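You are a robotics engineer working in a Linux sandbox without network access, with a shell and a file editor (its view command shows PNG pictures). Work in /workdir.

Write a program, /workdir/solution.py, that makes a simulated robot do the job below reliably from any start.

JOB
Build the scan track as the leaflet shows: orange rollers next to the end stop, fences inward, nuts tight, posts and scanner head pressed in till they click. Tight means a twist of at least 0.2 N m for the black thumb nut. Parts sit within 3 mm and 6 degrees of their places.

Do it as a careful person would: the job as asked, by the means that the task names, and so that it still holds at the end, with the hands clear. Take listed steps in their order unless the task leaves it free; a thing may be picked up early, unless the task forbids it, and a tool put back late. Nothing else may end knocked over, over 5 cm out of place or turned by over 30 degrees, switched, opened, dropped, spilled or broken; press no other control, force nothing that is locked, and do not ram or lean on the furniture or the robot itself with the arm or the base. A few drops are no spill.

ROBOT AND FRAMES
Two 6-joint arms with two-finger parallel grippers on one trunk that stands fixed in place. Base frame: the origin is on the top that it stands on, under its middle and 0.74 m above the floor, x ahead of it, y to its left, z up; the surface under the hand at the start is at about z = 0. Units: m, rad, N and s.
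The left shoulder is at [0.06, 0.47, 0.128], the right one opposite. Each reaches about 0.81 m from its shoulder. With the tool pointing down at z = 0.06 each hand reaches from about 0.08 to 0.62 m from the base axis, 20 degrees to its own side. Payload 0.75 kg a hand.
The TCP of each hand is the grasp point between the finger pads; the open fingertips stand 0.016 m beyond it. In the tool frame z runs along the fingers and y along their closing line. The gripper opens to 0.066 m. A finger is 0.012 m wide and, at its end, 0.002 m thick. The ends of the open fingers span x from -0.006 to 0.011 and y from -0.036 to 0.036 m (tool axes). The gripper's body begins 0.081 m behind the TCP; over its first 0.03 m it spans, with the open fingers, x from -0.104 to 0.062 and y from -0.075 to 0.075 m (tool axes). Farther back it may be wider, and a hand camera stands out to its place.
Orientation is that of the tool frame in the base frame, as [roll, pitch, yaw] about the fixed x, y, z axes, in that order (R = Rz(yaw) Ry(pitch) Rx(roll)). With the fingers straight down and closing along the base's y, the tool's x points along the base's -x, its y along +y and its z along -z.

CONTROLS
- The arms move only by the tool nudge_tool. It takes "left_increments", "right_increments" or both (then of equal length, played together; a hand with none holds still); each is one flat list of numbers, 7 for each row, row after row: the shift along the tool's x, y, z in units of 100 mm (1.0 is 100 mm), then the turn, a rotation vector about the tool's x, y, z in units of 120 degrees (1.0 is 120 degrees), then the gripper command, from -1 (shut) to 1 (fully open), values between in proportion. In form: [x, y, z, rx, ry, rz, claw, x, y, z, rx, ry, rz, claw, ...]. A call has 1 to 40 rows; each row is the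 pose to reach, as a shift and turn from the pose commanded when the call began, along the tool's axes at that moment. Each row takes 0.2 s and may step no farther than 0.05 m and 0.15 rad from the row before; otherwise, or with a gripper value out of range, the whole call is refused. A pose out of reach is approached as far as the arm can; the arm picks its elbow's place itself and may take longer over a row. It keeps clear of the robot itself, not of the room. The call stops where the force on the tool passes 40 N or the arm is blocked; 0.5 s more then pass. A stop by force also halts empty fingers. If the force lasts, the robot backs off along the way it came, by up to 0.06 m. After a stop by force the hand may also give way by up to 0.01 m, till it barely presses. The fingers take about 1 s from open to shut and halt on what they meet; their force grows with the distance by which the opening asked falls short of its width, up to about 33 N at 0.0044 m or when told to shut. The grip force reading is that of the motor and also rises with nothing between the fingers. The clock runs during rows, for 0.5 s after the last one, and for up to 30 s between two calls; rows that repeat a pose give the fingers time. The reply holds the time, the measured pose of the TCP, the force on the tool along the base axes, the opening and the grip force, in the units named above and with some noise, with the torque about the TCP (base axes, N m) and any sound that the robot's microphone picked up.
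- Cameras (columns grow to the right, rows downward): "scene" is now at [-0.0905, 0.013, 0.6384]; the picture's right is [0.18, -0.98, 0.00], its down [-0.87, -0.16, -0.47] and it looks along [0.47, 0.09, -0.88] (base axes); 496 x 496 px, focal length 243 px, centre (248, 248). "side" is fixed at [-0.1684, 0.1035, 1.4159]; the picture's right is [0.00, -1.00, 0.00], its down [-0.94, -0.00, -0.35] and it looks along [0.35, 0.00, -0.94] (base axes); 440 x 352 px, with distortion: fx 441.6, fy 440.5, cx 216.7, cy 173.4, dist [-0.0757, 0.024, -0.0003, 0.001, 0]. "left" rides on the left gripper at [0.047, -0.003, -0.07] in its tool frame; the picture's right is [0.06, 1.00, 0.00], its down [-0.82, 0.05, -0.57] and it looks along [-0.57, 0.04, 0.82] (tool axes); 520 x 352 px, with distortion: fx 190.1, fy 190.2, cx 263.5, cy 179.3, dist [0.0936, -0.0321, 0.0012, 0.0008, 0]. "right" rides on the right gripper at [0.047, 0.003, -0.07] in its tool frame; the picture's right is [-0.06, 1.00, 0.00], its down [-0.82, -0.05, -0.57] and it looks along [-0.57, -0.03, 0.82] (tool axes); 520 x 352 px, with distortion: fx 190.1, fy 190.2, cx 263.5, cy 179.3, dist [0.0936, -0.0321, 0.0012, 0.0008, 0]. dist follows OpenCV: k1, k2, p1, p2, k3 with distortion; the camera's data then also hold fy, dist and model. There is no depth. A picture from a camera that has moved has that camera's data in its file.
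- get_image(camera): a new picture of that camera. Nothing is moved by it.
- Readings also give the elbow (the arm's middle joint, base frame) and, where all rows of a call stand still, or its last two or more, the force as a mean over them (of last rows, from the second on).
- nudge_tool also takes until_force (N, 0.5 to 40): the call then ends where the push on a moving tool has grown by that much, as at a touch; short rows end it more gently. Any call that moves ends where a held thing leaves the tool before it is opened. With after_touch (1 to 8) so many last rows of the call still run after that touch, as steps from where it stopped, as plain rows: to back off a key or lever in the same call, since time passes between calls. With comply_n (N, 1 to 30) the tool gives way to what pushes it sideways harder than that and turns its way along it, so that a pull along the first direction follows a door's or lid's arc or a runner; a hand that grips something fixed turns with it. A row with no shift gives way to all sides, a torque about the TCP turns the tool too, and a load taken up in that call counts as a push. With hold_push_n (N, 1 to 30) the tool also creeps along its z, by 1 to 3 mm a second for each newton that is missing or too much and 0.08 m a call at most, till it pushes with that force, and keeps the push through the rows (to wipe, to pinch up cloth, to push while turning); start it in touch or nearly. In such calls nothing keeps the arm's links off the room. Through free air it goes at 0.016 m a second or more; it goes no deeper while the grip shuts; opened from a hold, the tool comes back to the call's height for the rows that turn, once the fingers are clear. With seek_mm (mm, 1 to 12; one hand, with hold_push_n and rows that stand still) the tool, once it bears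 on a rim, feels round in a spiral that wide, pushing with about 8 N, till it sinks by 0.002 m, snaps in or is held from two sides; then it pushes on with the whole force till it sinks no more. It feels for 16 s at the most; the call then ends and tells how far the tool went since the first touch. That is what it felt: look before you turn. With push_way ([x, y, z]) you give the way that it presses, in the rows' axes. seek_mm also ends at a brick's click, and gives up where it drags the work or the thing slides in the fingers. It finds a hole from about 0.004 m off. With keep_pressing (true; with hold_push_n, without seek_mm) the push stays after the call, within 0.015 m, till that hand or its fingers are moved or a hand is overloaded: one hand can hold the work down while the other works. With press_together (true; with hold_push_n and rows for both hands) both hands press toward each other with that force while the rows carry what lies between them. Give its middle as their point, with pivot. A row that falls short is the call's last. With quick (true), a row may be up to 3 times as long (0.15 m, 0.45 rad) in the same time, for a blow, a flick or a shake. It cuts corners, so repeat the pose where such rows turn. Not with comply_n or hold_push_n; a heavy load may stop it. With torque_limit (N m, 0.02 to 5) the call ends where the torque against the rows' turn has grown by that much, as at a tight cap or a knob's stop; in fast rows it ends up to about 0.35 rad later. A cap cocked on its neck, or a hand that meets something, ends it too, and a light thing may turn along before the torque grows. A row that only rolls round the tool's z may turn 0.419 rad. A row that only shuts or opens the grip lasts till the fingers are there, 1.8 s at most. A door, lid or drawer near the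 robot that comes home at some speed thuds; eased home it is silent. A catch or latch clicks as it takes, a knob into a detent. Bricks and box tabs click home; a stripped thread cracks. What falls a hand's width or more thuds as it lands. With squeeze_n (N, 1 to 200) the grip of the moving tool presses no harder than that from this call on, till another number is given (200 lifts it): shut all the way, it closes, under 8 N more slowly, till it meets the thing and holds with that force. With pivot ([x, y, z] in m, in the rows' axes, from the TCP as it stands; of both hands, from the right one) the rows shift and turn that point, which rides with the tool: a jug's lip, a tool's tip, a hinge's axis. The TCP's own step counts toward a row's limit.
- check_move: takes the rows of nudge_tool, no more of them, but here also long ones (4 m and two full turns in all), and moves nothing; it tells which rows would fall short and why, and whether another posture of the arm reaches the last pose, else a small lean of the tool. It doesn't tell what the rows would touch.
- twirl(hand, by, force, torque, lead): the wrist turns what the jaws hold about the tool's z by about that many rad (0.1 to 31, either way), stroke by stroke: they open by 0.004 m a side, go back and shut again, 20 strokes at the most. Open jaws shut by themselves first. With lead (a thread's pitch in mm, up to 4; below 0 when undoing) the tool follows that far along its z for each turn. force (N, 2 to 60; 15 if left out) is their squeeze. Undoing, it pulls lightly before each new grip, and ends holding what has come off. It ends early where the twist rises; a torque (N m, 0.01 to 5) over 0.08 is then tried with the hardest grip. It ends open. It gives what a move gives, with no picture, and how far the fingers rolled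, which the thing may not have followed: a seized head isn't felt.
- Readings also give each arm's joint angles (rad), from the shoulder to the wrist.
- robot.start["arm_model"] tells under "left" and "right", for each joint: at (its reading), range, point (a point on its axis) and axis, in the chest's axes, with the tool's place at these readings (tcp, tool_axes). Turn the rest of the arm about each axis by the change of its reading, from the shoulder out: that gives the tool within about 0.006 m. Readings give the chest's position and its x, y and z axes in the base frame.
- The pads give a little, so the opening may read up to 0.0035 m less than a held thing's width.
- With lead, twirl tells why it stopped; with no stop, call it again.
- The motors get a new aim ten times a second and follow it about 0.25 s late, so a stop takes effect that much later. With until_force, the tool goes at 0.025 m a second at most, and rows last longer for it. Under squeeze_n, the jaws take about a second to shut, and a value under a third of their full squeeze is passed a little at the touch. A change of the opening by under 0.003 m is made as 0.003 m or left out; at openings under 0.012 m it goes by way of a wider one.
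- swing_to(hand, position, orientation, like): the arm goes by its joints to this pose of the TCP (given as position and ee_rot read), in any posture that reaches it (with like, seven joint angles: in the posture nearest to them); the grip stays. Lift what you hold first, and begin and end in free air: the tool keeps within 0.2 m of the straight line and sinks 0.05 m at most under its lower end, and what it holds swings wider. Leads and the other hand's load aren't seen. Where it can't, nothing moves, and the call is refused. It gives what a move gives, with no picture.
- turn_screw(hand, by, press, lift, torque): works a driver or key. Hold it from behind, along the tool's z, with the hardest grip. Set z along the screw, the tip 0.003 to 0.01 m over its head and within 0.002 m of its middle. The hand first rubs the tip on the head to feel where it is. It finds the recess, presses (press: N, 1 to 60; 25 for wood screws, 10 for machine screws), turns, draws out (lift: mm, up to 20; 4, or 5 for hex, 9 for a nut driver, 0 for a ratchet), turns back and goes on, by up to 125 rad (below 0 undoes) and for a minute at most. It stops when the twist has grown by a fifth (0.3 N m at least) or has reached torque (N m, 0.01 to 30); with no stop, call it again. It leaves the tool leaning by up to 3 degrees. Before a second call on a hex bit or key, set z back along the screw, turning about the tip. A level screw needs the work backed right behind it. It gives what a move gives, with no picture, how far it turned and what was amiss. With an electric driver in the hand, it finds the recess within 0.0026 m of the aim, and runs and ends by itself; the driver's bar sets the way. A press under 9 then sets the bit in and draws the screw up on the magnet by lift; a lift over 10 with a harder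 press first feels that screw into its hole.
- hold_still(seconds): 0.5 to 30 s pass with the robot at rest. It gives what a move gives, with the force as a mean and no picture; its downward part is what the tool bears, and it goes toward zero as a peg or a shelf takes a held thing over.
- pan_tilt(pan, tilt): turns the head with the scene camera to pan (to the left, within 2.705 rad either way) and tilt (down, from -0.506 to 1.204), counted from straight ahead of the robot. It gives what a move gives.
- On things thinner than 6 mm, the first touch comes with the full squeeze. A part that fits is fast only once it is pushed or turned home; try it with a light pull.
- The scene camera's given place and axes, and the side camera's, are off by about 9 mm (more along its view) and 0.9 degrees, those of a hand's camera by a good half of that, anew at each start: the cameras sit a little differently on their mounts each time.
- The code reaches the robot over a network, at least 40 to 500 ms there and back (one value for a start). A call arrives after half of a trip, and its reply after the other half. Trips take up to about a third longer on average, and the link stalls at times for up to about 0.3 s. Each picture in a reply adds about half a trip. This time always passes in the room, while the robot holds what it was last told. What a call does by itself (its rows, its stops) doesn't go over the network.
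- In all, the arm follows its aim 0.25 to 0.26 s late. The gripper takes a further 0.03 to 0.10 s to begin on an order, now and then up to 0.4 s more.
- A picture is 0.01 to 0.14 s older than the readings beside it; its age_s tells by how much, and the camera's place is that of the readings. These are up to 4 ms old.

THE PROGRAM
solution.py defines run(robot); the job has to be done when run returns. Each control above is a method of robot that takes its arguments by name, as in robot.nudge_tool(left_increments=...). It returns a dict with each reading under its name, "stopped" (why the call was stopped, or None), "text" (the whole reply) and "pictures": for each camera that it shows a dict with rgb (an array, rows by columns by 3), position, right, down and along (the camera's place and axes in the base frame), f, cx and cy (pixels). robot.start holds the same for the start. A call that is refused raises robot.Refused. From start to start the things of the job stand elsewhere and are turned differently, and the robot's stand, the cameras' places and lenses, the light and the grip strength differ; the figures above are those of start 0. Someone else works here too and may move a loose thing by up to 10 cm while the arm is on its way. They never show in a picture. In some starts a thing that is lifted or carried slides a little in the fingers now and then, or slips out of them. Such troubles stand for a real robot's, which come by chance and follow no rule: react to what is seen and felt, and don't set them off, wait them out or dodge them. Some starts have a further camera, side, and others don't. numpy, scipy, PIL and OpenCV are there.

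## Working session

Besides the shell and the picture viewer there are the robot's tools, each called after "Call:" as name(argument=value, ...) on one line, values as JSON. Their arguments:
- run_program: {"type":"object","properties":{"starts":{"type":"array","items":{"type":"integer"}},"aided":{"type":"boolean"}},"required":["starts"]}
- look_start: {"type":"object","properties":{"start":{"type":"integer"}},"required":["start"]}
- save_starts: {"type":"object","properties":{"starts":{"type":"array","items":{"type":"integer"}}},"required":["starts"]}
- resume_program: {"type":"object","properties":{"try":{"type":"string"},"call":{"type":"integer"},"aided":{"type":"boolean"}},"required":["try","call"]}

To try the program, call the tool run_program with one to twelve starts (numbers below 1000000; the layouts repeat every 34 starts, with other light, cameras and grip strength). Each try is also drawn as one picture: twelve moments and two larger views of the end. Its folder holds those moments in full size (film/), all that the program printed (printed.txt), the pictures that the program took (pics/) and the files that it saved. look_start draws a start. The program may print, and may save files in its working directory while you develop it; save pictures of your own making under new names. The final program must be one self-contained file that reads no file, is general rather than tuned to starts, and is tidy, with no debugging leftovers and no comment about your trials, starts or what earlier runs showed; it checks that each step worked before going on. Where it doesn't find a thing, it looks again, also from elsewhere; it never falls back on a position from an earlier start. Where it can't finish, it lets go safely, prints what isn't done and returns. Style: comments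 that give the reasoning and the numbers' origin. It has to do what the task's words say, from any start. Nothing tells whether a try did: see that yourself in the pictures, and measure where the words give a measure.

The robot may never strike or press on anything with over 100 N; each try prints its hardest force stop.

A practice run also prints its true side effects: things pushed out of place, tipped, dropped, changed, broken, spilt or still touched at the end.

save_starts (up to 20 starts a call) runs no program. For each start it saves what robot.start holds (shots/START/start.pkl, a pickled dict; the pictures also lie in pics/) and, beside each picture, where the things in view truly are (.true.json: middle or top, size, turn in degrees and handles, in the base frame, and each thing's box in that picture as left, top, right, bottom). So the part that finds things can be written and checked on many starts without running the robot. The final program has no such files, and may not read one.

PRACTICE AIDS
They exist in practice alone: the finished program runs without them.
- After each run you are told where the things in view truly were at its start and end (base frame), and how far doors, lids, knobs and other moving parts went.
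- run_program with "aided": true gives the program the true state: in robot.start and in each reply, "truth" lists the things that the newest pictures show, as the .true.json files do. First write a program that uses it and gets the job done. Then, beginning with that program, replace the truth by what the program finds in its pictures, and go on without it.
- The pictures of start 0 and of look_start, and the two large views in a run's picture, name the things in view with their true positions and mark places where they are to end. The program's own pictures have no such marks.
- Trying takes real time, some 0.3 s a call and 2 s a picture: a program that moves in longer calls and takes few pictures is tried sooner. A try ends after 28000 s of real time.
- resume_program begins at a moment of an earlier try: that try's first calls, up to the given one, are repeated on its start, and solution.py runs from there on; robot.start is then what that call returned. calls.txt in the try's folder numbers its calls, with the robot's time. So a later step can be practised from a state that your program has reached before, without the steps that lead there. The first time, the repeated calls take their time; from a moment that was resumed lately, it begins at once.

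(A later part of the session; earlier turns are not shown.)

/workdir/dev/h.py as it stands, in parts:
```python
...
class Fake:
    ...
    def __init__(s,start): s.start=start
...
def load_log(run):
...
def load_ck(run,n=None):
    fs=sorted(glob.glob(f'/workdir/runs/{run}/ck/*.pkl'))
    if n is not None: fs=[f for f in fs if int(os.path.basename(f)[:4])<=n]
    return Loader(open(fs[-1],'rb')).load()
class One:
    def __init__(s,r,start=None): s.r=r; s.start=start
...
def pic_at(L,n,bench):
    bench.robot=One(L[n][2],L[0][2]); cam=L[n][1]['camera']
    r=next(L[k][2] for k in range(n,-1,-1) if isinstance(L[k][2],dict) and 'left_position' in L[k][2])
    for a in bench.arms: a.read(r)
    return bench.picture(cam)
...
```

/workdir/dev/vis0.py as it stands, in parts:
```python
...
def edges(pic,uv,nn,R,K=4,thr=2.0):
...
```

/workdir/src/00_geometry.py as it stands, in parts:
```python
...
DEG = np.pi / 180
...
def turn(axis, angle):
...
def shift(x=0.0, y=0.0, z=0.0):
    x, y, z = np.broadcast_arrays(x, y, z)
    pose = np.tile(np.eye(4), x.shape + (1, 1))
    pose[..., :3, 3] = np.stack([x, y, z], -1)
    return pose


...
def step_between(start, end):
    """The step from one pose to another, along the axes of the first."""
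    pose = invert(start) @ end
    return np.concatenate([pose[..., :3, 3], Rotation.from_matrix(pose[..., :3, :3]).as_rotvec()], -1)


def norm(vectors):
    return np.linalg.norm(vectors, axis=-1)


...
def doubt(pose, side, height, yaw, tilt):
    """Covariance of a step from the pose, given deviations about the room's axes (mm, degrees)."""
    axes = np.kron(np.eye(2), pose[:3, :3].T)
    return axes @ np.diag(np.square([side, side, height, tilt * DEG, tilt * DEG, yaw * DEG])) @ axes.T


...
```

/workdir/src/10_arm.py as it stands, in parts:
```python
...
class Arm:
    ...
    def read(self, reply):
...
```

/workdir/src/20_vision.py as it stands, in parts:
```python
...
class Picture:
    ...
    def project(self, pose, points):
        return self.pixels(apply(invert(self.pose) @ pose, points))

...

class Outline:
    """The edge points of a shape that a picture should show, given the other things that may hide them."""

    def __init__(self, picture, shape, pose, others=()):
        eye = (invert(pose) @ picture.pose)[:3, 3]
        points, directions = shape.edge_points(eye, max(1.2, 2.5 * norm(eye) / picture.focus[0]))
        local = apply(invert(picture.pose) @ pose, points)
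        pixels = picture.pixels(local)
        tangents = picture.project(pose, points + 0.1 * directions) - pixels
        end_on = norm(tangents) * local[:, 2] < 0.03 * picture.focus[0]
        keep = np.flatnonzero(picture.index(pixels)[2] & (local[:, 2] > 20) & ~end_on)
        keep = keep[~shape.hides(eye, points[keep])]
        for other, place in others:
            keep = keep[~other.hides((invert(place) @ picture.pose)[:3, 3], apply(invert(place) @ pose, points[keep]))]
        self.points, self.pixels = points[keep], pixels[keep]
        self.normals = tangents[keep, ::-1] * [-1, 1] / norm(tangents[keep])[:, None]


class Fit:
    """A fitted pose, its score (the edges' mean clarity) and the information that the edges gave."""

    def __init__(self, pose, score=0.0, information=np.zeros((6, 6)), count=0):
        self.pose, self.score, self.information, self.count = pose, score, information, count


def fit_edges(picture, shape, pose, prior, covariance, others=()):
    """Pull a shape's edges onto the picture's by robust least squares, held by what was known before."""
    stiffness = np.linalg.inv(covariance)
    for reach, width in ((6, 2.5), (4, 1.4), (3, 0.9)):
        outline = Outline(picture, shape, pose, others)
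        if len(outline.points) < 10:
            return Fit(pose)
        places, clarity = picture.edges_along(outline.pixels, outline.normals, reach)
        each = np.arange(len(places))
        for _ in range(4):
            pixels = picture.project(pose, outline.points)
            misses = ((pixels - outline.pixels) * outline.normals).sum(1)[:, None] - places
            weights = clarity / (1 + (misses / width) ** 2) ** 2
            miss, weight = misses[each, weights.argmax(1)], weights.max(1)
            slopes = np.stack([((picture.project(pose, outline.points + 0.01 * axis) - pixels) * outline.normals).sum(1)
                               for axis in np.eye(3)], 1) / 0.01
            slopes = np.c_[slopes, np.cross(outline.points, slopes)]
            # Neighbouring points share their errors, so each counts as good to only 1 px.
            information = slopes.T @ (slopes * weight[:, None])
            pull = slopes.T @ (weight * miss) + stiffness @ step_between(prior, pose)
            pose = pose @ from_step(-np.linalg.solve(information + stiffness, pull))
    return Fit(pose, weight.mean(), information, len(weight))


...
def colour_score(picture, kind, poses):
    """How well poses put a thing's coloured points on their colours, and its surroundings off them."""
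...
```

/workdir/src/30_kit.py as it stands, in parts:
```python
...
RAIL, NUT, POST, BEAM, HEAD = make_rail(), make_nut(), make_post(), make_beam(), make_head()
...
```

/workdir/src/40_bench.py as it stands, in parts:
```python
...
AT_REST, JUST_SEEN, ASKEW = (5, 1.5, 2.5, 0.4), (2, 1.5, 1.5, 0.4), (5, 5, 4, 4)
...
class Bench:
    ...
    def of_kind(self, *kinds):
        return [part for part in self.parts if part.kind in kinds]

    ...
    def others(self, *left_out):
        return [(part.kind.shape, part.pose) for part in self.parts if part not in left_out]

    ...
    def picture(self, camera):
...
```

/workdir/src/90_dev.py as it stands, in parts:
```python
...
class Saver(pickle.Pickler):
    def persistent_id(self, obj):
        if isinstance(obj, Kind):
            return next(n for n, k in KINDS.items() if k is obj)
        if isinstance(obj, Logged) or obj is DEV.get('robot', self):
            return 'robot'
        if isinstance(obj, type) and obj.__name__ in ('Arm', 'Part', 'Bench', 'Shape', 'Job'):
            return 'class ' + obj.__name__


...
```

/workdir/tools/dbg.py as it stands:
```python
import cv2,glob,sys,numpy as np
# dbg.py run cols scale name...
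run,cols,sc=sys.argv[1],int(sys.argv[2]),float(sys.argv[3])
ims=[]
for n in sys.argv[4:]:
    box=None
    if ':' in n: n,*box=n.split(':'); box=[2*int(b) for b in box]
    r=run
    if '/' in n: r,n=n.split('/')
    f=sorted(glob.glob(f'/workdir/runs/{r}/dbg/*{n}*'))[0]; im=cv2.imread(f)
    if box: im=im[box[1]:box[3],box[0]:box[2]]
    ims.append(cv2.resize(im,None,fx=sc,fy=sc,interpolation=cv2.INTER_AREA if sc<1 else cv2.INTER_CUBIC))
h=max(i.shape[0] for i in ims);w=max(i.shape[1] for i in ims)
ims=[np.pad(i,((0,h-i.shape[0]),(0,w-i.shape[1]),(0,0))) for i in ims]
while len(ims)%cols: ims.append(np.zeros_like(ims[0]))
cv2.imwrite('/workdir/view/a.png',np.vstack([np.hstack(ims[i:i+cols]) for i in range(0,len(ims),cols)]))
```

```bash
cd /workdir && sed -i "s/('Arm', 'Part', 'Bench', 'Shape', 'Job')/('Arm', 'Part', 'Bench', 'Shape', 'Job', 'Move')/" src/90_dev.py && sed -n '/CHECKPOINT/,$p' runs/014_start0/dev.log | cut -c1-200 | head -90
```

```text
#44 CHECKPOINT rail real 108 s
#44 PLAN rail left cost 0.2 final True (474.6 107.5 25.7|yaw 93.6 tilt 179.9) (247.2 262.1 70.8|yaw 0.2 tilt 180.0)
#46   fit rail (450.5 111.7 0.9|yaw -86.5 tilt 0.3) moved [-5.7 -14.8 1.2|-0.3 0.1 -0.1] sd [1.3 0.1 0.7|0.2 0.4 0.1] score 0.45 col 0.72 n 473
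#46 PLAN rail left cost 0.2 final True (459.6 112.3 26.9|yaw 93.5 tilt 179.7) (247.2 262.1 70.8|yaw 0.2 tilt 180.0)
#48   fit rail (450.2 120.3 2.4|yaw -86.5 tilt 0.3) moved [-8.6 0.2 1.5|0.6 0.1 -0.0] sd [1.5 0.1 0.6|0.2 0.3 0.1] score 0.56 col 0.76 n 506
#51   fit rail (450.0 120.3 1.8|yaw -86.5 tilt 0.4) moved [-0.1 -0.2 -0.6|0.0 0.0 0.0] sd [1.6 0.1 0.7|0.3 0.3 0.1] score 0.42 col 0.78 n 388
#52   pick 24 [ 0.33 -1.2   0.44] [ 1.  -0.6  2.5]
#53   pick 10 [-0.72  0.65 -1.38] [-1.7  0.9  1.5]
#54   pick 0 [ 0.06 -1.41  1.14] [-0.2 -0.3  1.4]
#55   closed 5.5 32.9 [-1.9 0.1 -0.7|0.1 -0.2 0.1] [ 0.3  -0.57  2.78]
#56   lifted 5.5 [-0.3 -1.1 -5. ]
#58   fit frame (232.2 194.6 4.9|yaw -179.8 tilt 0.0) moved [0.3 0.5 0.1|-0.0 -0.0 0.0] sd [0.1 0.1 0.2|0.1 0.1 0.1] score 0.56 col 0.32 n 279
#58   fit rail (253.8 269.7 83.5|yaw -179.6 tilt 7.8) moved [-3.4 0.9 -3.1|1.6 6.2 0.1] sd [1.9 0.2 0.7|0.5 0.3 0.1] score 0.37 col 0.69 n 236
#58   fit rail (259.0 269.5 86.8|yaw -179.8 tilt 8.3) moved [-8.8 1.2 0.0|2.7 6.2 -0.1] sd [5.1 0.2 0.9|0.5 0.7 0.1] score 0.45 col 0.69 n 244
#61   over [ 0.06 -0.94 -0.54] [ 0.2 -1.4  1.3]
#62   down 15.0 [ 0.05 -0.27 15.76] [-1.2 -1.3 10.2]
#64   fit frame (232.1 194.4 5.1|yaw -179.9 tilt 0.1) moved [0.1 0.1 0.2|-0.1 -0.0 -0.1] sd [0.1 0.1 0.1|0.1 0.1 0.1] score 0.54 col 0.29 n 251
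#64   fit rail (251.6 272.5 74.6|yaw -180.0 tilt 6.1) moved [-3.5 -0.3 0.6|-0.7 5.7 -0.3] sd [1.9 0.2 0.7|0.5 0.3 0.1] score 0.40 col 0.68 n 220
#66   over [ 0.49 -0.26 -1.08] [ 1.6 -0.8  2.6]
#67   down 15.0 [ 0.09 -0.03 15.25] [ 1.2 -0.6  9.3]
#69   fit frame (232.0 194.4 5.2|yaw -179.9 tilt 0.0) moved [0.1 0.1 0.1|0.0 -0.0 0.0] sd [0.1 0.1 0.1|0.1 0.1 0.1] score 0.57 col 0.31 n 223
#69   fit rail (249.7 271.5 74.8|yaw 179.6 tilt 5.1) moved [-3.2 -0.2 0.3|-0.3 5.1 -0.1] sd [1.9 0.2 0.7|0.5 0.3 0.1] score 0.41 col 0.68 n 186
#71   over [ 0.16  0.21 -1.25] [ 0.  -0.1  1.8]
#72   down 15.0 [ 0.06  0.51 15.  ] [ 1.6 -1.  10.2]
#74   fit frame (232.2 194.5 5.3|yaw -179.9 tilt 0.0) moved [-0.1 -0.1 0.1|0.0 0.0 -0.0] sd [0.1 0.1 0.1|0.1 0.1 0.1] score 0.62 col 0.32 n 213
#74   fit rail (250.3 271.9 74.0|yaw 179.8 tilt 4.0) moved [-2.5 -0.3 -0.0|-0.8 3.8 -0.1] sd [1.9 0.2 0.6|0.5 0.3 0.1] score 0.39 col 0.66 n 165
#74   fit rail (253.3 272.9 71.4|yaw -179.7 tilt 4.6) moved [-5.5 -1.3 -2.6|-3.7 2.4 0.4] sd [4.9 0.2 0.6|0.5 0.5 0.1] score 0.46 col 0.61 n 181
#76   over [-0.19  0.42 -1.86] [-1.1  0.5  1.5]
#77   down 15.0 [-0.07  0.04 15.03] [ 0.  -0.8  2.5]
#78   down 11.0 [-0.37  0.29 11.42] [1.  0.  5.9]
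#79   down 7.0 [-0.31 -0.13 11.1 ] [ 1.7  0.5 15.4]
#81   fit frame (232.1 194.6 5.4|yaw -179.9 tilt 0.0) moved [0.0 -0.1 0.1|0.0 0.0 -0.0] sd [0.1 0.1 0.1|0.1 0.1 0.1] score 0.57 col 0.36 n 274
#81   fit rail (251.4 271.7 75.7|yaw -179.8 tilt 2.4) moved [-1.4 -0.2 0.5|-0.7 2.0 0.3] sd [1.9 0.1 0.4|0.4 0.3 0.1] score 0.46 col 0.63 n 194
#84   over [-0.69  0.4   0.16] [ 2.7 -2.  -2.5]
#85   down 15.0 [-0.31 -0.5  15.11] [-0.8  0.3  1.6]
#86   down 11.0 [-0.01 -0.72 11.63] [ 0.  -0.6  4.7]
#87   down 7.0 [-0.15 -1.01 11.35] [ 0.7  0.2 12.5]
#89   fit frame (232.1 194.4 5.3|yaw -179.8 tilt 0.0) moved [0.0 0.2 -0.1|0.0 0.0 0.0] sd [0.1 0.1 0.1|0.1 0.1 0.1] score 0.57 col 0.38 n 291
#89   fit rail (249.2 272.5 74.7|yaw -179.9 tilt 2.1) moved [-1.2 -0.0 0.5|-0.1 1.7 -0.0] sd [1.9 0.1 0.4|0.4 0.3 0.1] score 0.48 col 0.59 n 187
#91   over [-0.2  -0.57 -0.37] [ 1.7 -0.3 -0.2]
#92   down 15.0 [-0.08  0.1  15.57] [-0.3 -1.   2. ]
#93   down 11.0 [ 0.38 -0.2  11.71] [-0.2  0.   1.7]
#94   down 7.0 [ 0.49 -0.63 11.23] [ 2.7 -0.3 13.9]
#96   fit frame (232.2 194.7 5.5|yaw -179.9 tilt 0.1) moved [-0.1 -0.3 0.1|0.0 0.0 -0.0] sd [0.1 0.1 0.1|0.1 0.1 0.1] score 0.58 col 0.35 n 294
#96   fit rail (246.3 268.7 74.2|yaw -179.9 tilt 1.5) moved [-1.0 -0.0 0.3|-0.1 1.1 0.0] sd [1.9 0.1 0.4|0.4 0.3 0.1] score 0.48 col 0.59 n 185
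#100   over [-0.71  0.44 -0.18] [ 0.2 -0.9 -0.2]
#101   down 15.0 [-0.45  0.54 14.65] [-1.2  0.2  2. ]
#102   down 11.0 [-0.    0.08 11.22] [-0.8  0.2  4.7]
#103   down 7.0 [-0.03 -0.2  10.91] [ 1.4  0.8 16.3]
#105   fit frame (232.1 194.7 5.4|yaw -179.9 tilt 0.1) moved [0.1 -0.0 -0.1|0.0 0.0 -0.0] sd [0.1 0.1 0.1|0.1 0.1 0.1] score 0.57 col 0.35 n 285
#105   fit rail (247.4 273.0 73.3|yaw -179.9 tilt 1.4) moved [-1.0 -0.0 0.5|-0.1 1.3 0.2] sd [1.9 0.1 0.4|0.4 0.3 0.1] score 0.42 col 0.60 n 184
#107   over [-0.06  0.51 -0.6 ] [ 0.3  0.  -1.4]
#108   down 15.0 [ 0.44  0.25 14.92] [ 0.2 -0.1  2.3]
#109   down 11.0 [ 0.09 -0.69 12.16] [-0.3  0.4  2.2]
#110   down 7.0 [ 0.08 -0.9  11.57] [ 0.   1.3 13.8]
#112   fit frame (232.2 194.6 5.6|yaw -179.9 tilt 0.1) moved [-0.1 0.1 0.2|0.0 -0.0 0.0] sd [0.1 0.1 0.1|0.1 0.1 0.1] score 0.56 col 0.35 n 299
#112   fit rail (246.5 271.5 74.5|yaw -179.7 tilt 1.5) moved [-1.1 0.2 1.2|0.7 1.6 0.0] sd [1.9 0.1 0.4|0.3 0.2 0.1] score 0.46 col 0.60 n 169
#115   over [ 0.25 -0.36 -0.2 ] [ 3.1 -2.7 -3.2]
#116   down 15.0 [ 0.1  -0.08 15.2 ] [-1.  -0.4  1.9]
#117   down 11.0 [ 0.36 -0.47 12.38] [-0.3 -0.3  3.8]
#118   down 7.0 [ 0.32 -0.61 12.21] [-0.2  0.6 12.7]
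#120   fit frame (232.4 194.7 5.4|yaw -179.8 tilt 0.1) moved [-0.2 -0.1 -0.2|0.0 0.0 0.0] sd [0.1 0.1 0.1|0.1 0.1 0.1] score 0.57 col 0.35 n 297
#120   fit rail (249.5 273.6 73.1|yaw -179.6 tilt 1.3) moved [-1.0 0.0 0.5|-0.0 1.3 0.1] sd [1.9 0.1 0.3|0.3 0.2 0.1] score 0.47 col 0.58 n 159
#122   over [-0.34  0.18  0.32] [ 0.7 -0.1  0.2]
#123   down 15.0 [-0.31 -0.05 15.03] [ 0.2 -0.4  1.5]
#124   down 11.0 [ 0.   -0.19 12.61] [-1.6  0.   4.8]
#125   down 7.0 [-0.06 -0.47 12.31] [-0.6  0.7 13.9]
#126 TROUBLE the rail does not go into its seat
#129   fit rail (450.7 120.8 27.9|yaw -87.0 tilt 1.2) moved [-0.9 -0.2 -0.2|0.2 0.9 -0.1] sd [1.9 0.1 0.3|0.3 0.2 0.1] score 0.55 col 0.60 n 136
#132   over [ 0.19  0.54 -0.56] [ 2.8 -2.7 -1.4]
#133   down 0.0 [-0.    0.39 -0.52] [0.6 0.7 1.2]
#134   down -4.0 [-0.92 -0.3  -2.94] [-3.7  3.5  1.2]
#135   down -8.0 [ 0.94 -2.92 -3.24] [-1.2  2.1  5.6]
#139 PLAN rail left cost 0.4 final True (458.8 120.8 27.8|yaw -86.5 tilt 179.6) (247.2 261.8 71.3|yaw -179.8 tilt 179.9)
#141   fit rail (450.7 120.2 2.8|yaw -87.2 tilt 0.6) moved [0.2 0.7 1.0|0.3 -0.2 -0.7] sd [1.7 0.1 0.7|0.2 0.3 0.1] score 0.66 col 0.85 n 468
#143   fit rail (450.3 120.3 2.0|yaw -87.3 tilt 0.4) moved [-0.1 -0.3 -0.8|-0.2 -0.1 -0.1] sd [1.7 0.1 0.7|0.3 0.3 0.1] score 0.63 col 0.85 n 377
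#144   pick 24 [ 0.09 -0.45  0.96] [-0.6 -0.8  0.8]
#145   pick 10 [ 0.35 -0.77 -0.96] [ 0.6 -0.5  2.3]
#146   pick 0 [-0.02  0.38 -0.44] [ 0.7 -0.4  2.3]
#147   closed 5.5 33.2 [-2.1 1.0 3.3|-0.2 -0.5 -0.0] [-1.93  2.16  1.25]
#148   lifted 5.5 [ 0.1 -0.4 -3.8]
#150   fit frame (232.7 194.9 4.9|yaw -179.8 tilt 0.1) moved [-0.3 -0.3 -0.5|-0.0 -0.0 0.0] sd [0.1 0.1 0.2|0.1 0.1 0.1] score 0.55 col 0.35 n 253
#150   fit rail (250.8 268.8 89.0|yaw -179.9 tilt 2.2) moved [-1.2 -0.6 3.0|-0.8 1.3 0.1] sd [1.5 0.2 0.5|0.3 0.3 0.1] score 0.49 col 0.59 n 263
#152   over [0.62 0.04 0.91] [-0.7  0.4  1. ]
#153   down 15.0 [ 0.73 -0.69 15.63] [ 0.3 -0.8  6.4]
#154   down 11.0 [ 0.72 -0.95 15.3 ] [-2.9  2.  16.1]
#156   fit frame (232.7 195.2 4.9|yaw -179.7 tilt 0.1) moved [-0.0 -0.2 -0.0|0.0 0.0 0.1] sd [0.1 0.1 0.1|0.1 0.1 0.1] score 0.55 col 0.34 n 207
#156   fit rail (248.6 272.0 74.6|yaw -179.7 tilt 2.3) moved [-0.8 -0.0 0.7|-0.2 2.0 0.2] sd [1.5 0.1 0.5|0.3 0.3 0.1] score 0.50 col 0.65 n 270
#159   over [ 0.56 -0.4   0.07] [ 0.6 -0.6  1.6]
#160   down 15.0 [ 0.89 -0.48 16.02] [-0.4 -0.7  4.8]
```

```bash
cd /workdir && python3 tools/dbg.py 014_start0 2 0.75 0046_rail 0048_rail 0058_rail_1 0089_rail 0141_rail 0150_rail; sed -n '/^#160/,$p' runs/014_start0/dev.log | grep -v "fit frame\|down 15\|over" | cut -c1-170 | tail -42
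```

```text
#297   fit rail (248.6 273.9 74.3|yaw -179.9 tilt 0.4) moved [-0.7 0.0 0.1|0.1 -0.3 0.0] sd [1.5 0.2 0.7|0.4 0.3 0.1] score 0.55 col 0.61 n 203
#301   down 11.0 [ 1.5  -0.34 14.3 ] [-0.3  0.7 10.5]
#302 TROUBLE the rail does not go into its seat
#306   fit rail (453.4 124.8 26.4|yaw -87.1 tilt 1.3) moved [-0.1 -0.1 -1.0|0.1 -0.7 0.1] sd [1.4 0.2 0.7|0.4 0.4 0.1] score 0.56 col 0.61 n 195
#311   down 0.0 [-0.02 -1.17  0.74] [ 0.6  0.  -0.8]
#312   down -4.0 [ 0.68 -1.75 -1.95] [-1.9  1.3  2.7]
#313   down -8.0 [ 0.77 -1.76 -2.05] [-0.9  1.6  4.2]
#317 PLAN rail left cost 0.7 final True (458.4 144.0 27.8|yaw 92.6 tilt 175.0) (267.0 262.1 71.0|yaw 0.2 tilt 175.0)
#319   fit rail (450.5 124.0 1.4|yaw -87.6 tilt 0.2) moved [-0.4 0.1 -0.3|-0.1 0.2 -0.2] sd [1.0 0.1 0.8|0.3 0.3 0.1] score 0.70 col 0.90 n 343
#322   fit rail (450.5 123.0 1.5|yaw -87.6 tilt 0.2) moved [0.9 -0.0 0.1|-0.1 0.0 0.0] sd [0.9 0.1 0.5|0.2 0.2 0.0] score 0.66 col 0.90 n 412
#323   pick 24 [ 0.04 -0.07  0.95] [0.2 0.3 1.7]
#324   pick 10 [-0.4  -1.15  1.75] [ 1.1 -0.7  2. ]
#325   pick 0 [ 0.21 -0.05  0.19] [ 0.8 -0.8  1.5]
#326   closed 5.5 33.0 [0.7 -0.4 1.5|0.3 -0.0 0.1] [ 1.17 -1.9   3.78]
#327   lifted 5.5 [-0.6 -0.3 -3.8]
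#330   fit rail (246.3 270.2 84.4|yaw -179.8 tilt 1.2) moved [0.2 0.3 0.8|-0.1 -0.5 0.2] sd [0.6 0.1 0.4|0.3 0.2 0.0] score 0.59 col 0.72 n 251
#335   down 11.0 [ 0.71 -1.01 13.62] [-2.6  1.   7.9]
#336   down 7.0 [ 0.36 -0.75  7.9 ] [ 0.2 -0.7  0. ]
#337   down 3.0 [-0.   -0.46  3.27] [ 1.1 -0.5 -0.2]
#338   down -1.0 [ 0.17 -0.25  0.56] [0.4 0.3 1.3]
#339   down -5.0 [ 0.52 -0.69  0.31] [-3.3  3.  16.6]
#340   fit rail (247.5 270.6 45.4|yaw -179.6 tilt 0.5) moved [-0.1 -0.2 0.2|-0.7 -0.4 0.0] sd [0.6 0.1 0.4|0.3 0.2 0.0] score 0.60 col 0.72 n 256
#340   misfit 0.8 1.1
#345   fit rail (248.5 270.4 46.8|yaw -179.6 tilt 0.1) moved [-1.3 0.6 1.6|-0.1 0.0 0.2] sd [0.9 0.1 0.7|0.2 0.3 0.1] score 0.69 col 0.90 n 315
#345   misfit 1.6 1.7
#345 RESULT rail [-1.3 0.6 1.6|-0.1 0.0 0.2]
#345 Traceback (most recent call last):
  File "solution.py", line 1872, in run
    globals().get('experiment', _run)(robot)
    ~~~~~~~~~~~~~~~~~~~~~~~~~~~~~~~~~^^^^^^^
  File "solution.py", line 1882, in experiment
    job.build(STEPS[3:])
    ~~~~~~~~~^^^^^^^^^^^
  File "solution.py", line 1733, in build
    checkpoint(self, kind.name)
    ~~~~~~~~~~^^^^^^^^^^^^^^^^^
  File "solution.py", line 1857, in checkpoint
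    Saver(f).dump(obj)
    ~~~~~~~~~~~~~^^^^^
_pickle.PicklingError: Can't pickle <class '<run_path>.Move'>: import of module '<run_path>' failed

#345 END real 534 s
```

View /workdir/view/a.png

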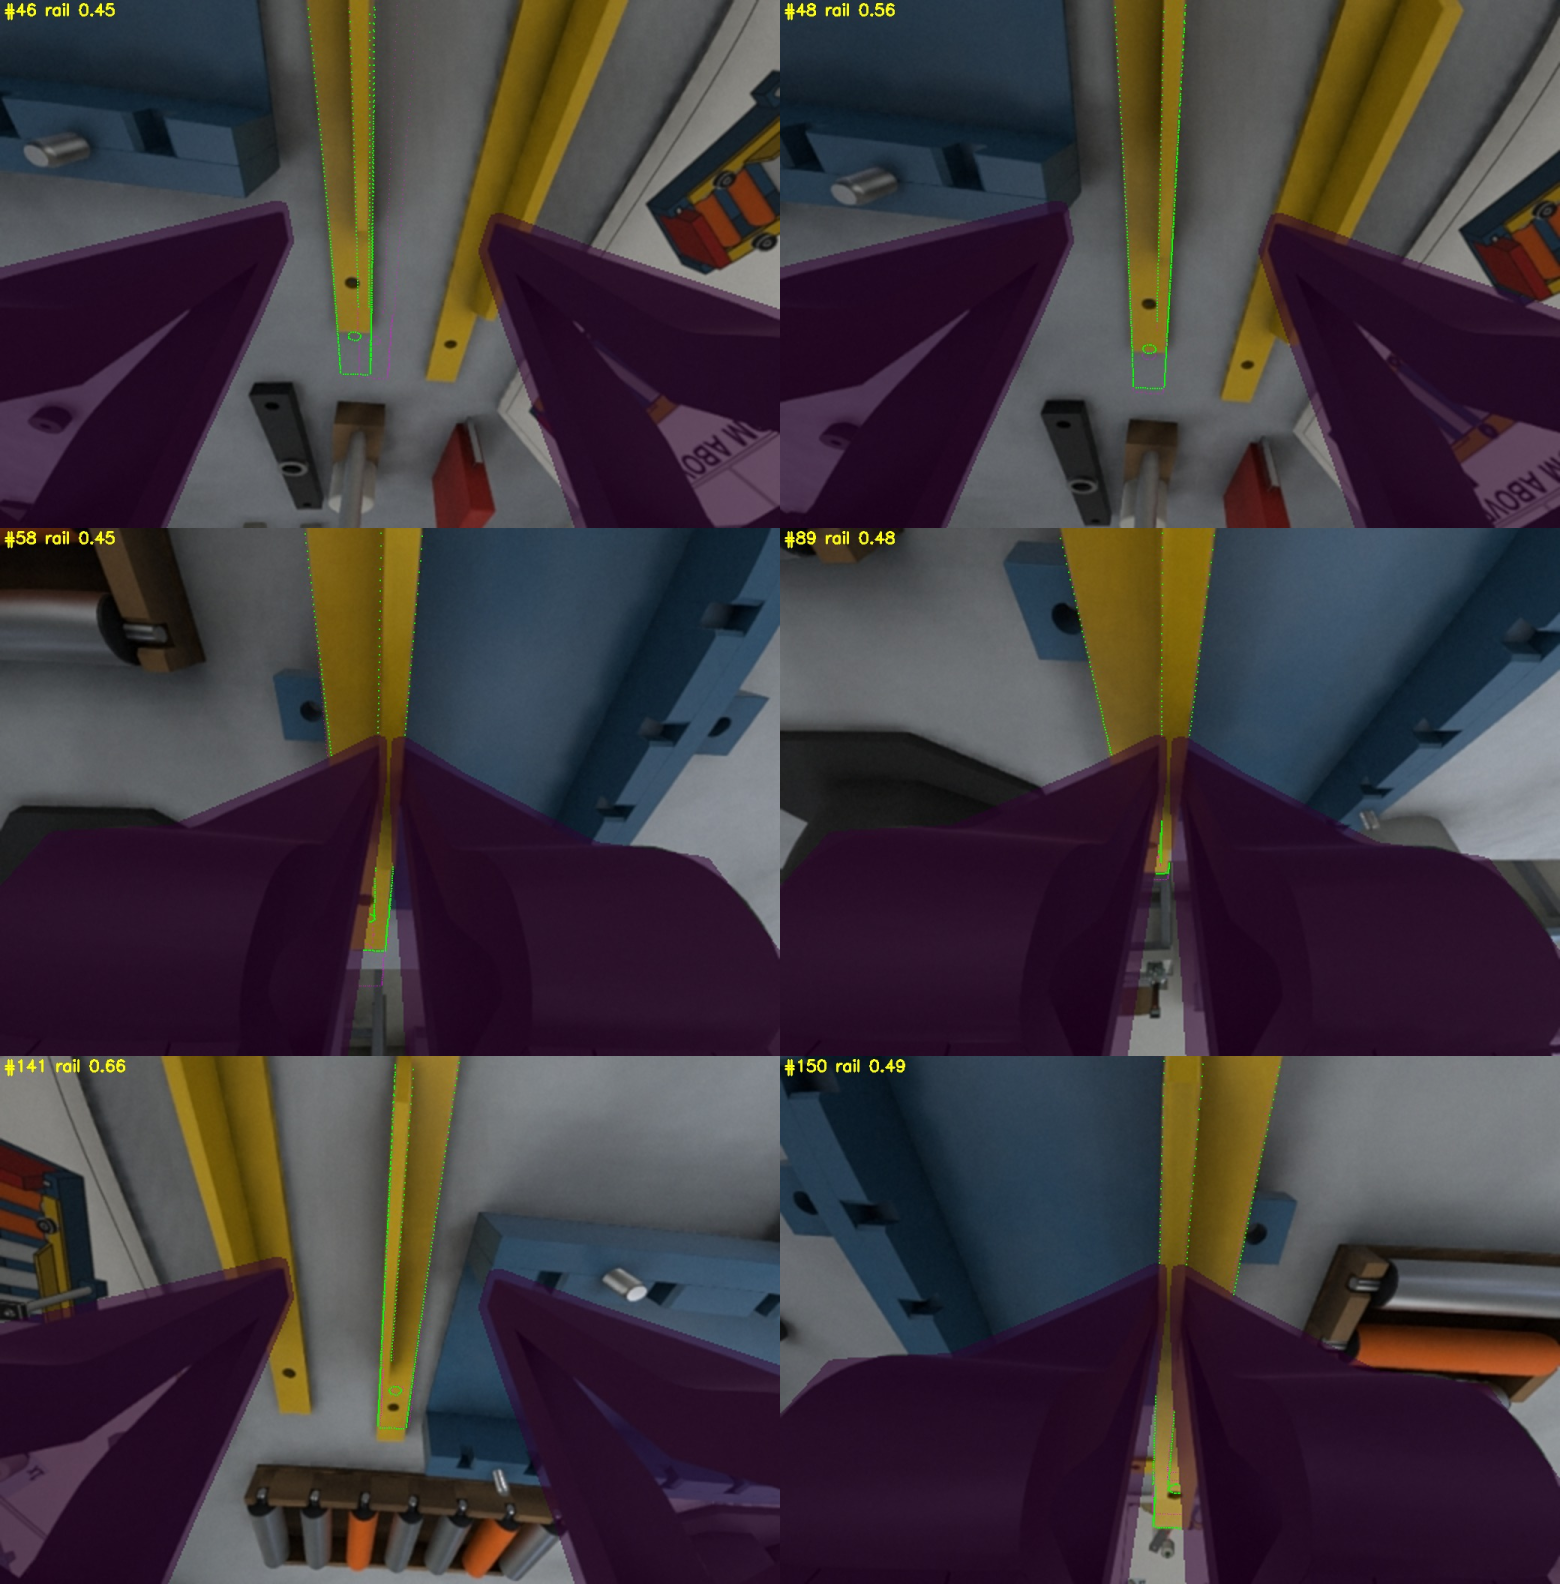

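```bash
cd /workdir
python3 - <<'EOF'
import re
p='/workdir/src/20_vision.py'; s=open(p).read()
s=s.replace('''class Outline:
    """The edge points of a shape that a picture should show, given the other things that may hide them."""
''','''class Outline:
    """The edge points of a shape that a picture should show, given the other things that may hide them."""
''')
s=s.replace('''        self.normals = tangents[keep, ::-1] * [-1, 1] / norm(tangents[keep])[:, None]
''','''        self.normals = tangents[keep, ::-1] * [-1, 1] / norm(tangents[keep])[:, None]
        # A long part's few end points tell as much about its place as all its long edges. So each
        # point has a share in each of the shape's axes, by how squarely it lies across that axis.
        across = np.stack([((picture.project(pose, self.points + 0.01 * axis) - self.pixels) * self.normals).sum(1)
                           for axis in np.eye(3)], 1) * local[keep, 2:] / (0.01 * picture.focus[0])
        self.shares = across ** 2 / ((across ** 2).sum(0) + 1e-6)
        self.evidence = (across ** 2).sum(0)
''')
s=s.replace('''    def __init__(self, pose, score=0.0, information=np.zeros((6, 6)), count=0):
        self.pose, self.score, self.information, self.count = pose, score, information, count
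''','''    def __init__(self, pose, score=0.0, information=np.zeros((6, 6)), count=0, support=np.zeros(3), evidence=np.zeros(3)):
        self.pose, self.score, self.information, self.count = pose, score, information, count
        self.support, self.evidence = support, evidence
''')
s=s.replace('''    return Fit(pose, weight.mean(), information, len(weight))''','''    return Fit(pose, weight.mean(), information, len(weight), weight @ outline.shares, outline.evidence)''')
open(p,'w').write(s)
EOF
cat > dev/t_rail.py <<'EOF'
from h import *
L=load_log('014_start0'); job=load_ck('014_start0',44); b=job.bench
def P(x,y,z,yaw): return shift(x,y,z)@turn(Z,yaw*DEG)
rails=b.of_kind(RAIL); others=b.others(min(rails,key=lambda p:p.pose[0,3]))
for n,pose in ((46,P(450.5,111.7,.9,-86.5)),(48,P(450.2,120.3,1.4,-86.5)),(51,P(450,120.3,1.4,-86.5)),(141,P(450.7,120.2,2,-87.2)),(319,P(450.5,124,1.4,-87.6))):
    pic=pic_at(L,n,b); print(n)
    for dx in range(-70,30,8):
        pr=pose@shift(dx); f=fit_edges(pic,RAIL.shape,pr,pr,doubt(pr,*AT_REST),others)
        print('  ',dx,'%.1f'%step_between(pose,f.pose)[0],'%.2f'%f.score,f.support,f.evidence.round(),'col %.2f'%colour_score(pic,RAIL,f.pose))
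EOF
python3 dev/t_rail.py
```

```text
46
   -70 -70.9 0.56 [0.01 0.6  0.25] [ 13. 297.  13.] col 0.60
   -62 -57.9 0.58 [0.15 0.61 0.31] [ 12. 334.  15.] col 0.63
   -54 -49.2 0.63 [0.72 0.62 0.68] [ 12. 359.  17.] col 0.67
   -46 -49.0 0.63 [0.73 0.62 0.68] [ 12. 360.  17.] col 0.67
   -38 -40.7 0.56 [0.17 0.58 0.29] [ 12. 382.  18.] col 0.67
   -30 -30.0 0.51 [0.   0.54 0.2 ] [ 11. 410.  19.] col 0.70
   -22 -22.0 0.49 [0.   0.52 0.19] [ 10. 424.  20.] col 0.70
   -14 -8.9 0.46 [0.12 0.48 0.24] [ 10. 452.  21.] col 0.73
   -6 -8.1 0.46 [0.12 0.48 0.24] [ 10. 452.  21.] col 0.72
   2 -0.3 0.45 [0.15 0.46 0.24] [  9. 467.  22.] col 0.72
   10 7.5 0.42 [0.03 0.44 0.17] [  9. 480.  23.] col 0.74
   18 15.5 0.41 [0.01 0.43 0.15] [  9. 491.  24.] col 0.77
   26 18.2 0.39 [0.02 0.41 0.15] [  9. 504.  25.] col 0.74
48
   -70 -69.8 0.64 [0.01 0.69 0.15] [ 14. 320.  12.] col 0.60
   -62 -62.1 0.65 [0.   0.69 0.14] [ 13. 329.  13.] col 0.62
   -54 -50.3 0.66 [0.15 0.7  0.22] [ 12. 379.  15.] col 0.68
   -46 -41.7 0.70 [0.65 0.71 0.64] [ 12. 403.  16.] col 0.70
   -38 -41.5 0.70 [0.67 0.7  0.65] [ 12. 403.  16.] col 0.70
   -30 -33.2 0.64 [0.17 0.67 0.21] [ 11. 425.  17.] col 0.70
   -22 -22.0 0.60 [0.   0.63 0.11] [ 11. 454.  19.] col 0.72
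   -14 -13.1 0.58 [0.   0.61 0.11] [ 10. 473.  20.] col 0.74
   -6 -1.6 0.56 [0.13 0.58 0.18] [ 10. 496.  22.] col 0.76
   2 -0.9 0.56 [0.12 0.58 0.17] [ 10. 496.  22.] col 0.76
   10 6.9 0.54 [0.14 0.56 0.17] [  9. 509.  23.] col 0.75
   18 17.0 0.52 [0.   0.54 0.08] [  9. 532.  24.] col 0.77
   26 20.4 0.52 [0.   0.54 0.09] [  8. 542.  23.] col 0.77
51
   -70 -70.5 0.51 [0.01 0.57 0.11] [ 14. 266.  16.] col 0.62
   -62 -62.0 0.55 [0.  0.6 0.1] [ 13. 287.  18.] col 0.62
   -54 -49.5 0.60 [0.11 0.65 0.17] [ 13. 310.  20.] col 0.68
   -46 -40.9 0.67 [0.64 0.68 0.63] [ 12. 322.  21.] col 0.71
   -38 -40.2 0.68 [0.68 0.68 0.66] [ 12. 277.  21.] col 0.73
   -30 -32.5 0.58 [0.14 0.62 0.17] [ 12. 332.  23.] col 0.74
   -22 -20.1 0.52 [0.01 0.56 0.09] [ 11. 344.  25.] col 0.75
   -14 -14.1 0.51 [0.   0.55 0.08] [ 11. 346.  25.] col 0.77
   -6 -0.7 0.42 [0.12 0.44 0.15] [ 10. 374.  26.] col 0.78
   2 0.3 0.42 [0.12 0.44 0.16] [  9. 375.  27.] col 0.78
   10 8.6 0.39 [0.16 0.41 0.17] [  9. 379.  27.] col 0.79
   18 14.8 0.36 [0.02 0.38 0.09] [  8. 384.  27.] col 0.77
   26 18.3 0.35 [0.02 0.37 0.08] [  8. 392.  28.] col 0.78
141
   -70 -68.2 0.51 [0.19 0.51 0.55] [ 18. 376.  20.] col 0.87
   -62 -65.5 0.54 [0.2  0.54 0.52] [ 18. 449.  20.] col 0.88
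   -54 -55.1 0.52 [0.07 0.55 0.12] [ 13. 371.  19.] col 0.86
   -46 -45.4 0.56 [0.07 0.59 0.16] [  7. 364.  20.] col 0.89
   -38 -30.5 0.61 [0.15 0.64 0.19] [  8. 354.  18.] col 0.89
   -30 -29.5 0.61 [0.18 0.64 0.21] [  8. 351.  18.] col 0.89
   -22 -21.6 0.69 [0.63 0.7  0.64] [  8. 337.  17.] col 0.90
   -14 -21.1 0.69 [0.61 0.69 0.63] [  8. 335.  18.] col 0.90
   -6 -20.3 0.69 [0.57 0.69 0.61] [  8. 334.  18.] col 0.90
   2 1.6 0.65 [0.02 0.69 0.11] [  9. 305.  16.] col 0.85
   10 11.3 0.64 [0.07 0.69 0.14] [ 10. 296.  16.] col 0.80
   18 20.3 0.66 [0.33 0.68 0.4 ] [ 10. 288.  15.] col 0.80
   26 27.3 0.64 [0.2  0.68 0.3 ] [ 11. 281.  14.] col 0.75
319
   -70 -73.4 0.59 [0.03 0.63 0.12] [ 13. 238.   9.] col 0.68
   -62 -60.9 0.58 [0.04 0.62 0.13] [ 13. 259.  11.] col 0.71
   -54 -50.3 0.59 [0.17 0.63 0.28] [ 12. 275.  12.] col 0.75
   -46 -49.5 0.59 [0.19 0.62 0.29] [ 12. 275.  12.] col 0.75
   -38 -42.7 0.59 [0.2  0.62 0.29] [ 12. 285.  13.] col 0.75
   -30 -28.0 0.61 [0.04 0.65 0.11] [ 11. 300.  14.] col 0.80
   -22 -26.4 0.61 [0.03 0.65 0.1 ] [ 11. 303.  14.] col 0.81
   -14 -8.9 0.65 [0.17 0.69 0.2 ] [ 10. 319.  16.] col 0.88
   -6 -0.2 0.70 [0.71 0.7  0.7 ] [  9. 334.  17.] col 0.90
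   2 0.2 0.70 [0.72 0.7  0.71] [  9. 333.  17.] col 0.90
   10 7.8 0.62 [0.18 0.65 0.19] [  9. 347.  18.] col 0.88
   18 8.4 0.62 [0.18 0.65 0.19] [  9. 348.  17.] col 0.88
   26 20.4 0.54 [0.   0.56 0.07] [  8. 358.  19.] col 0.89
```

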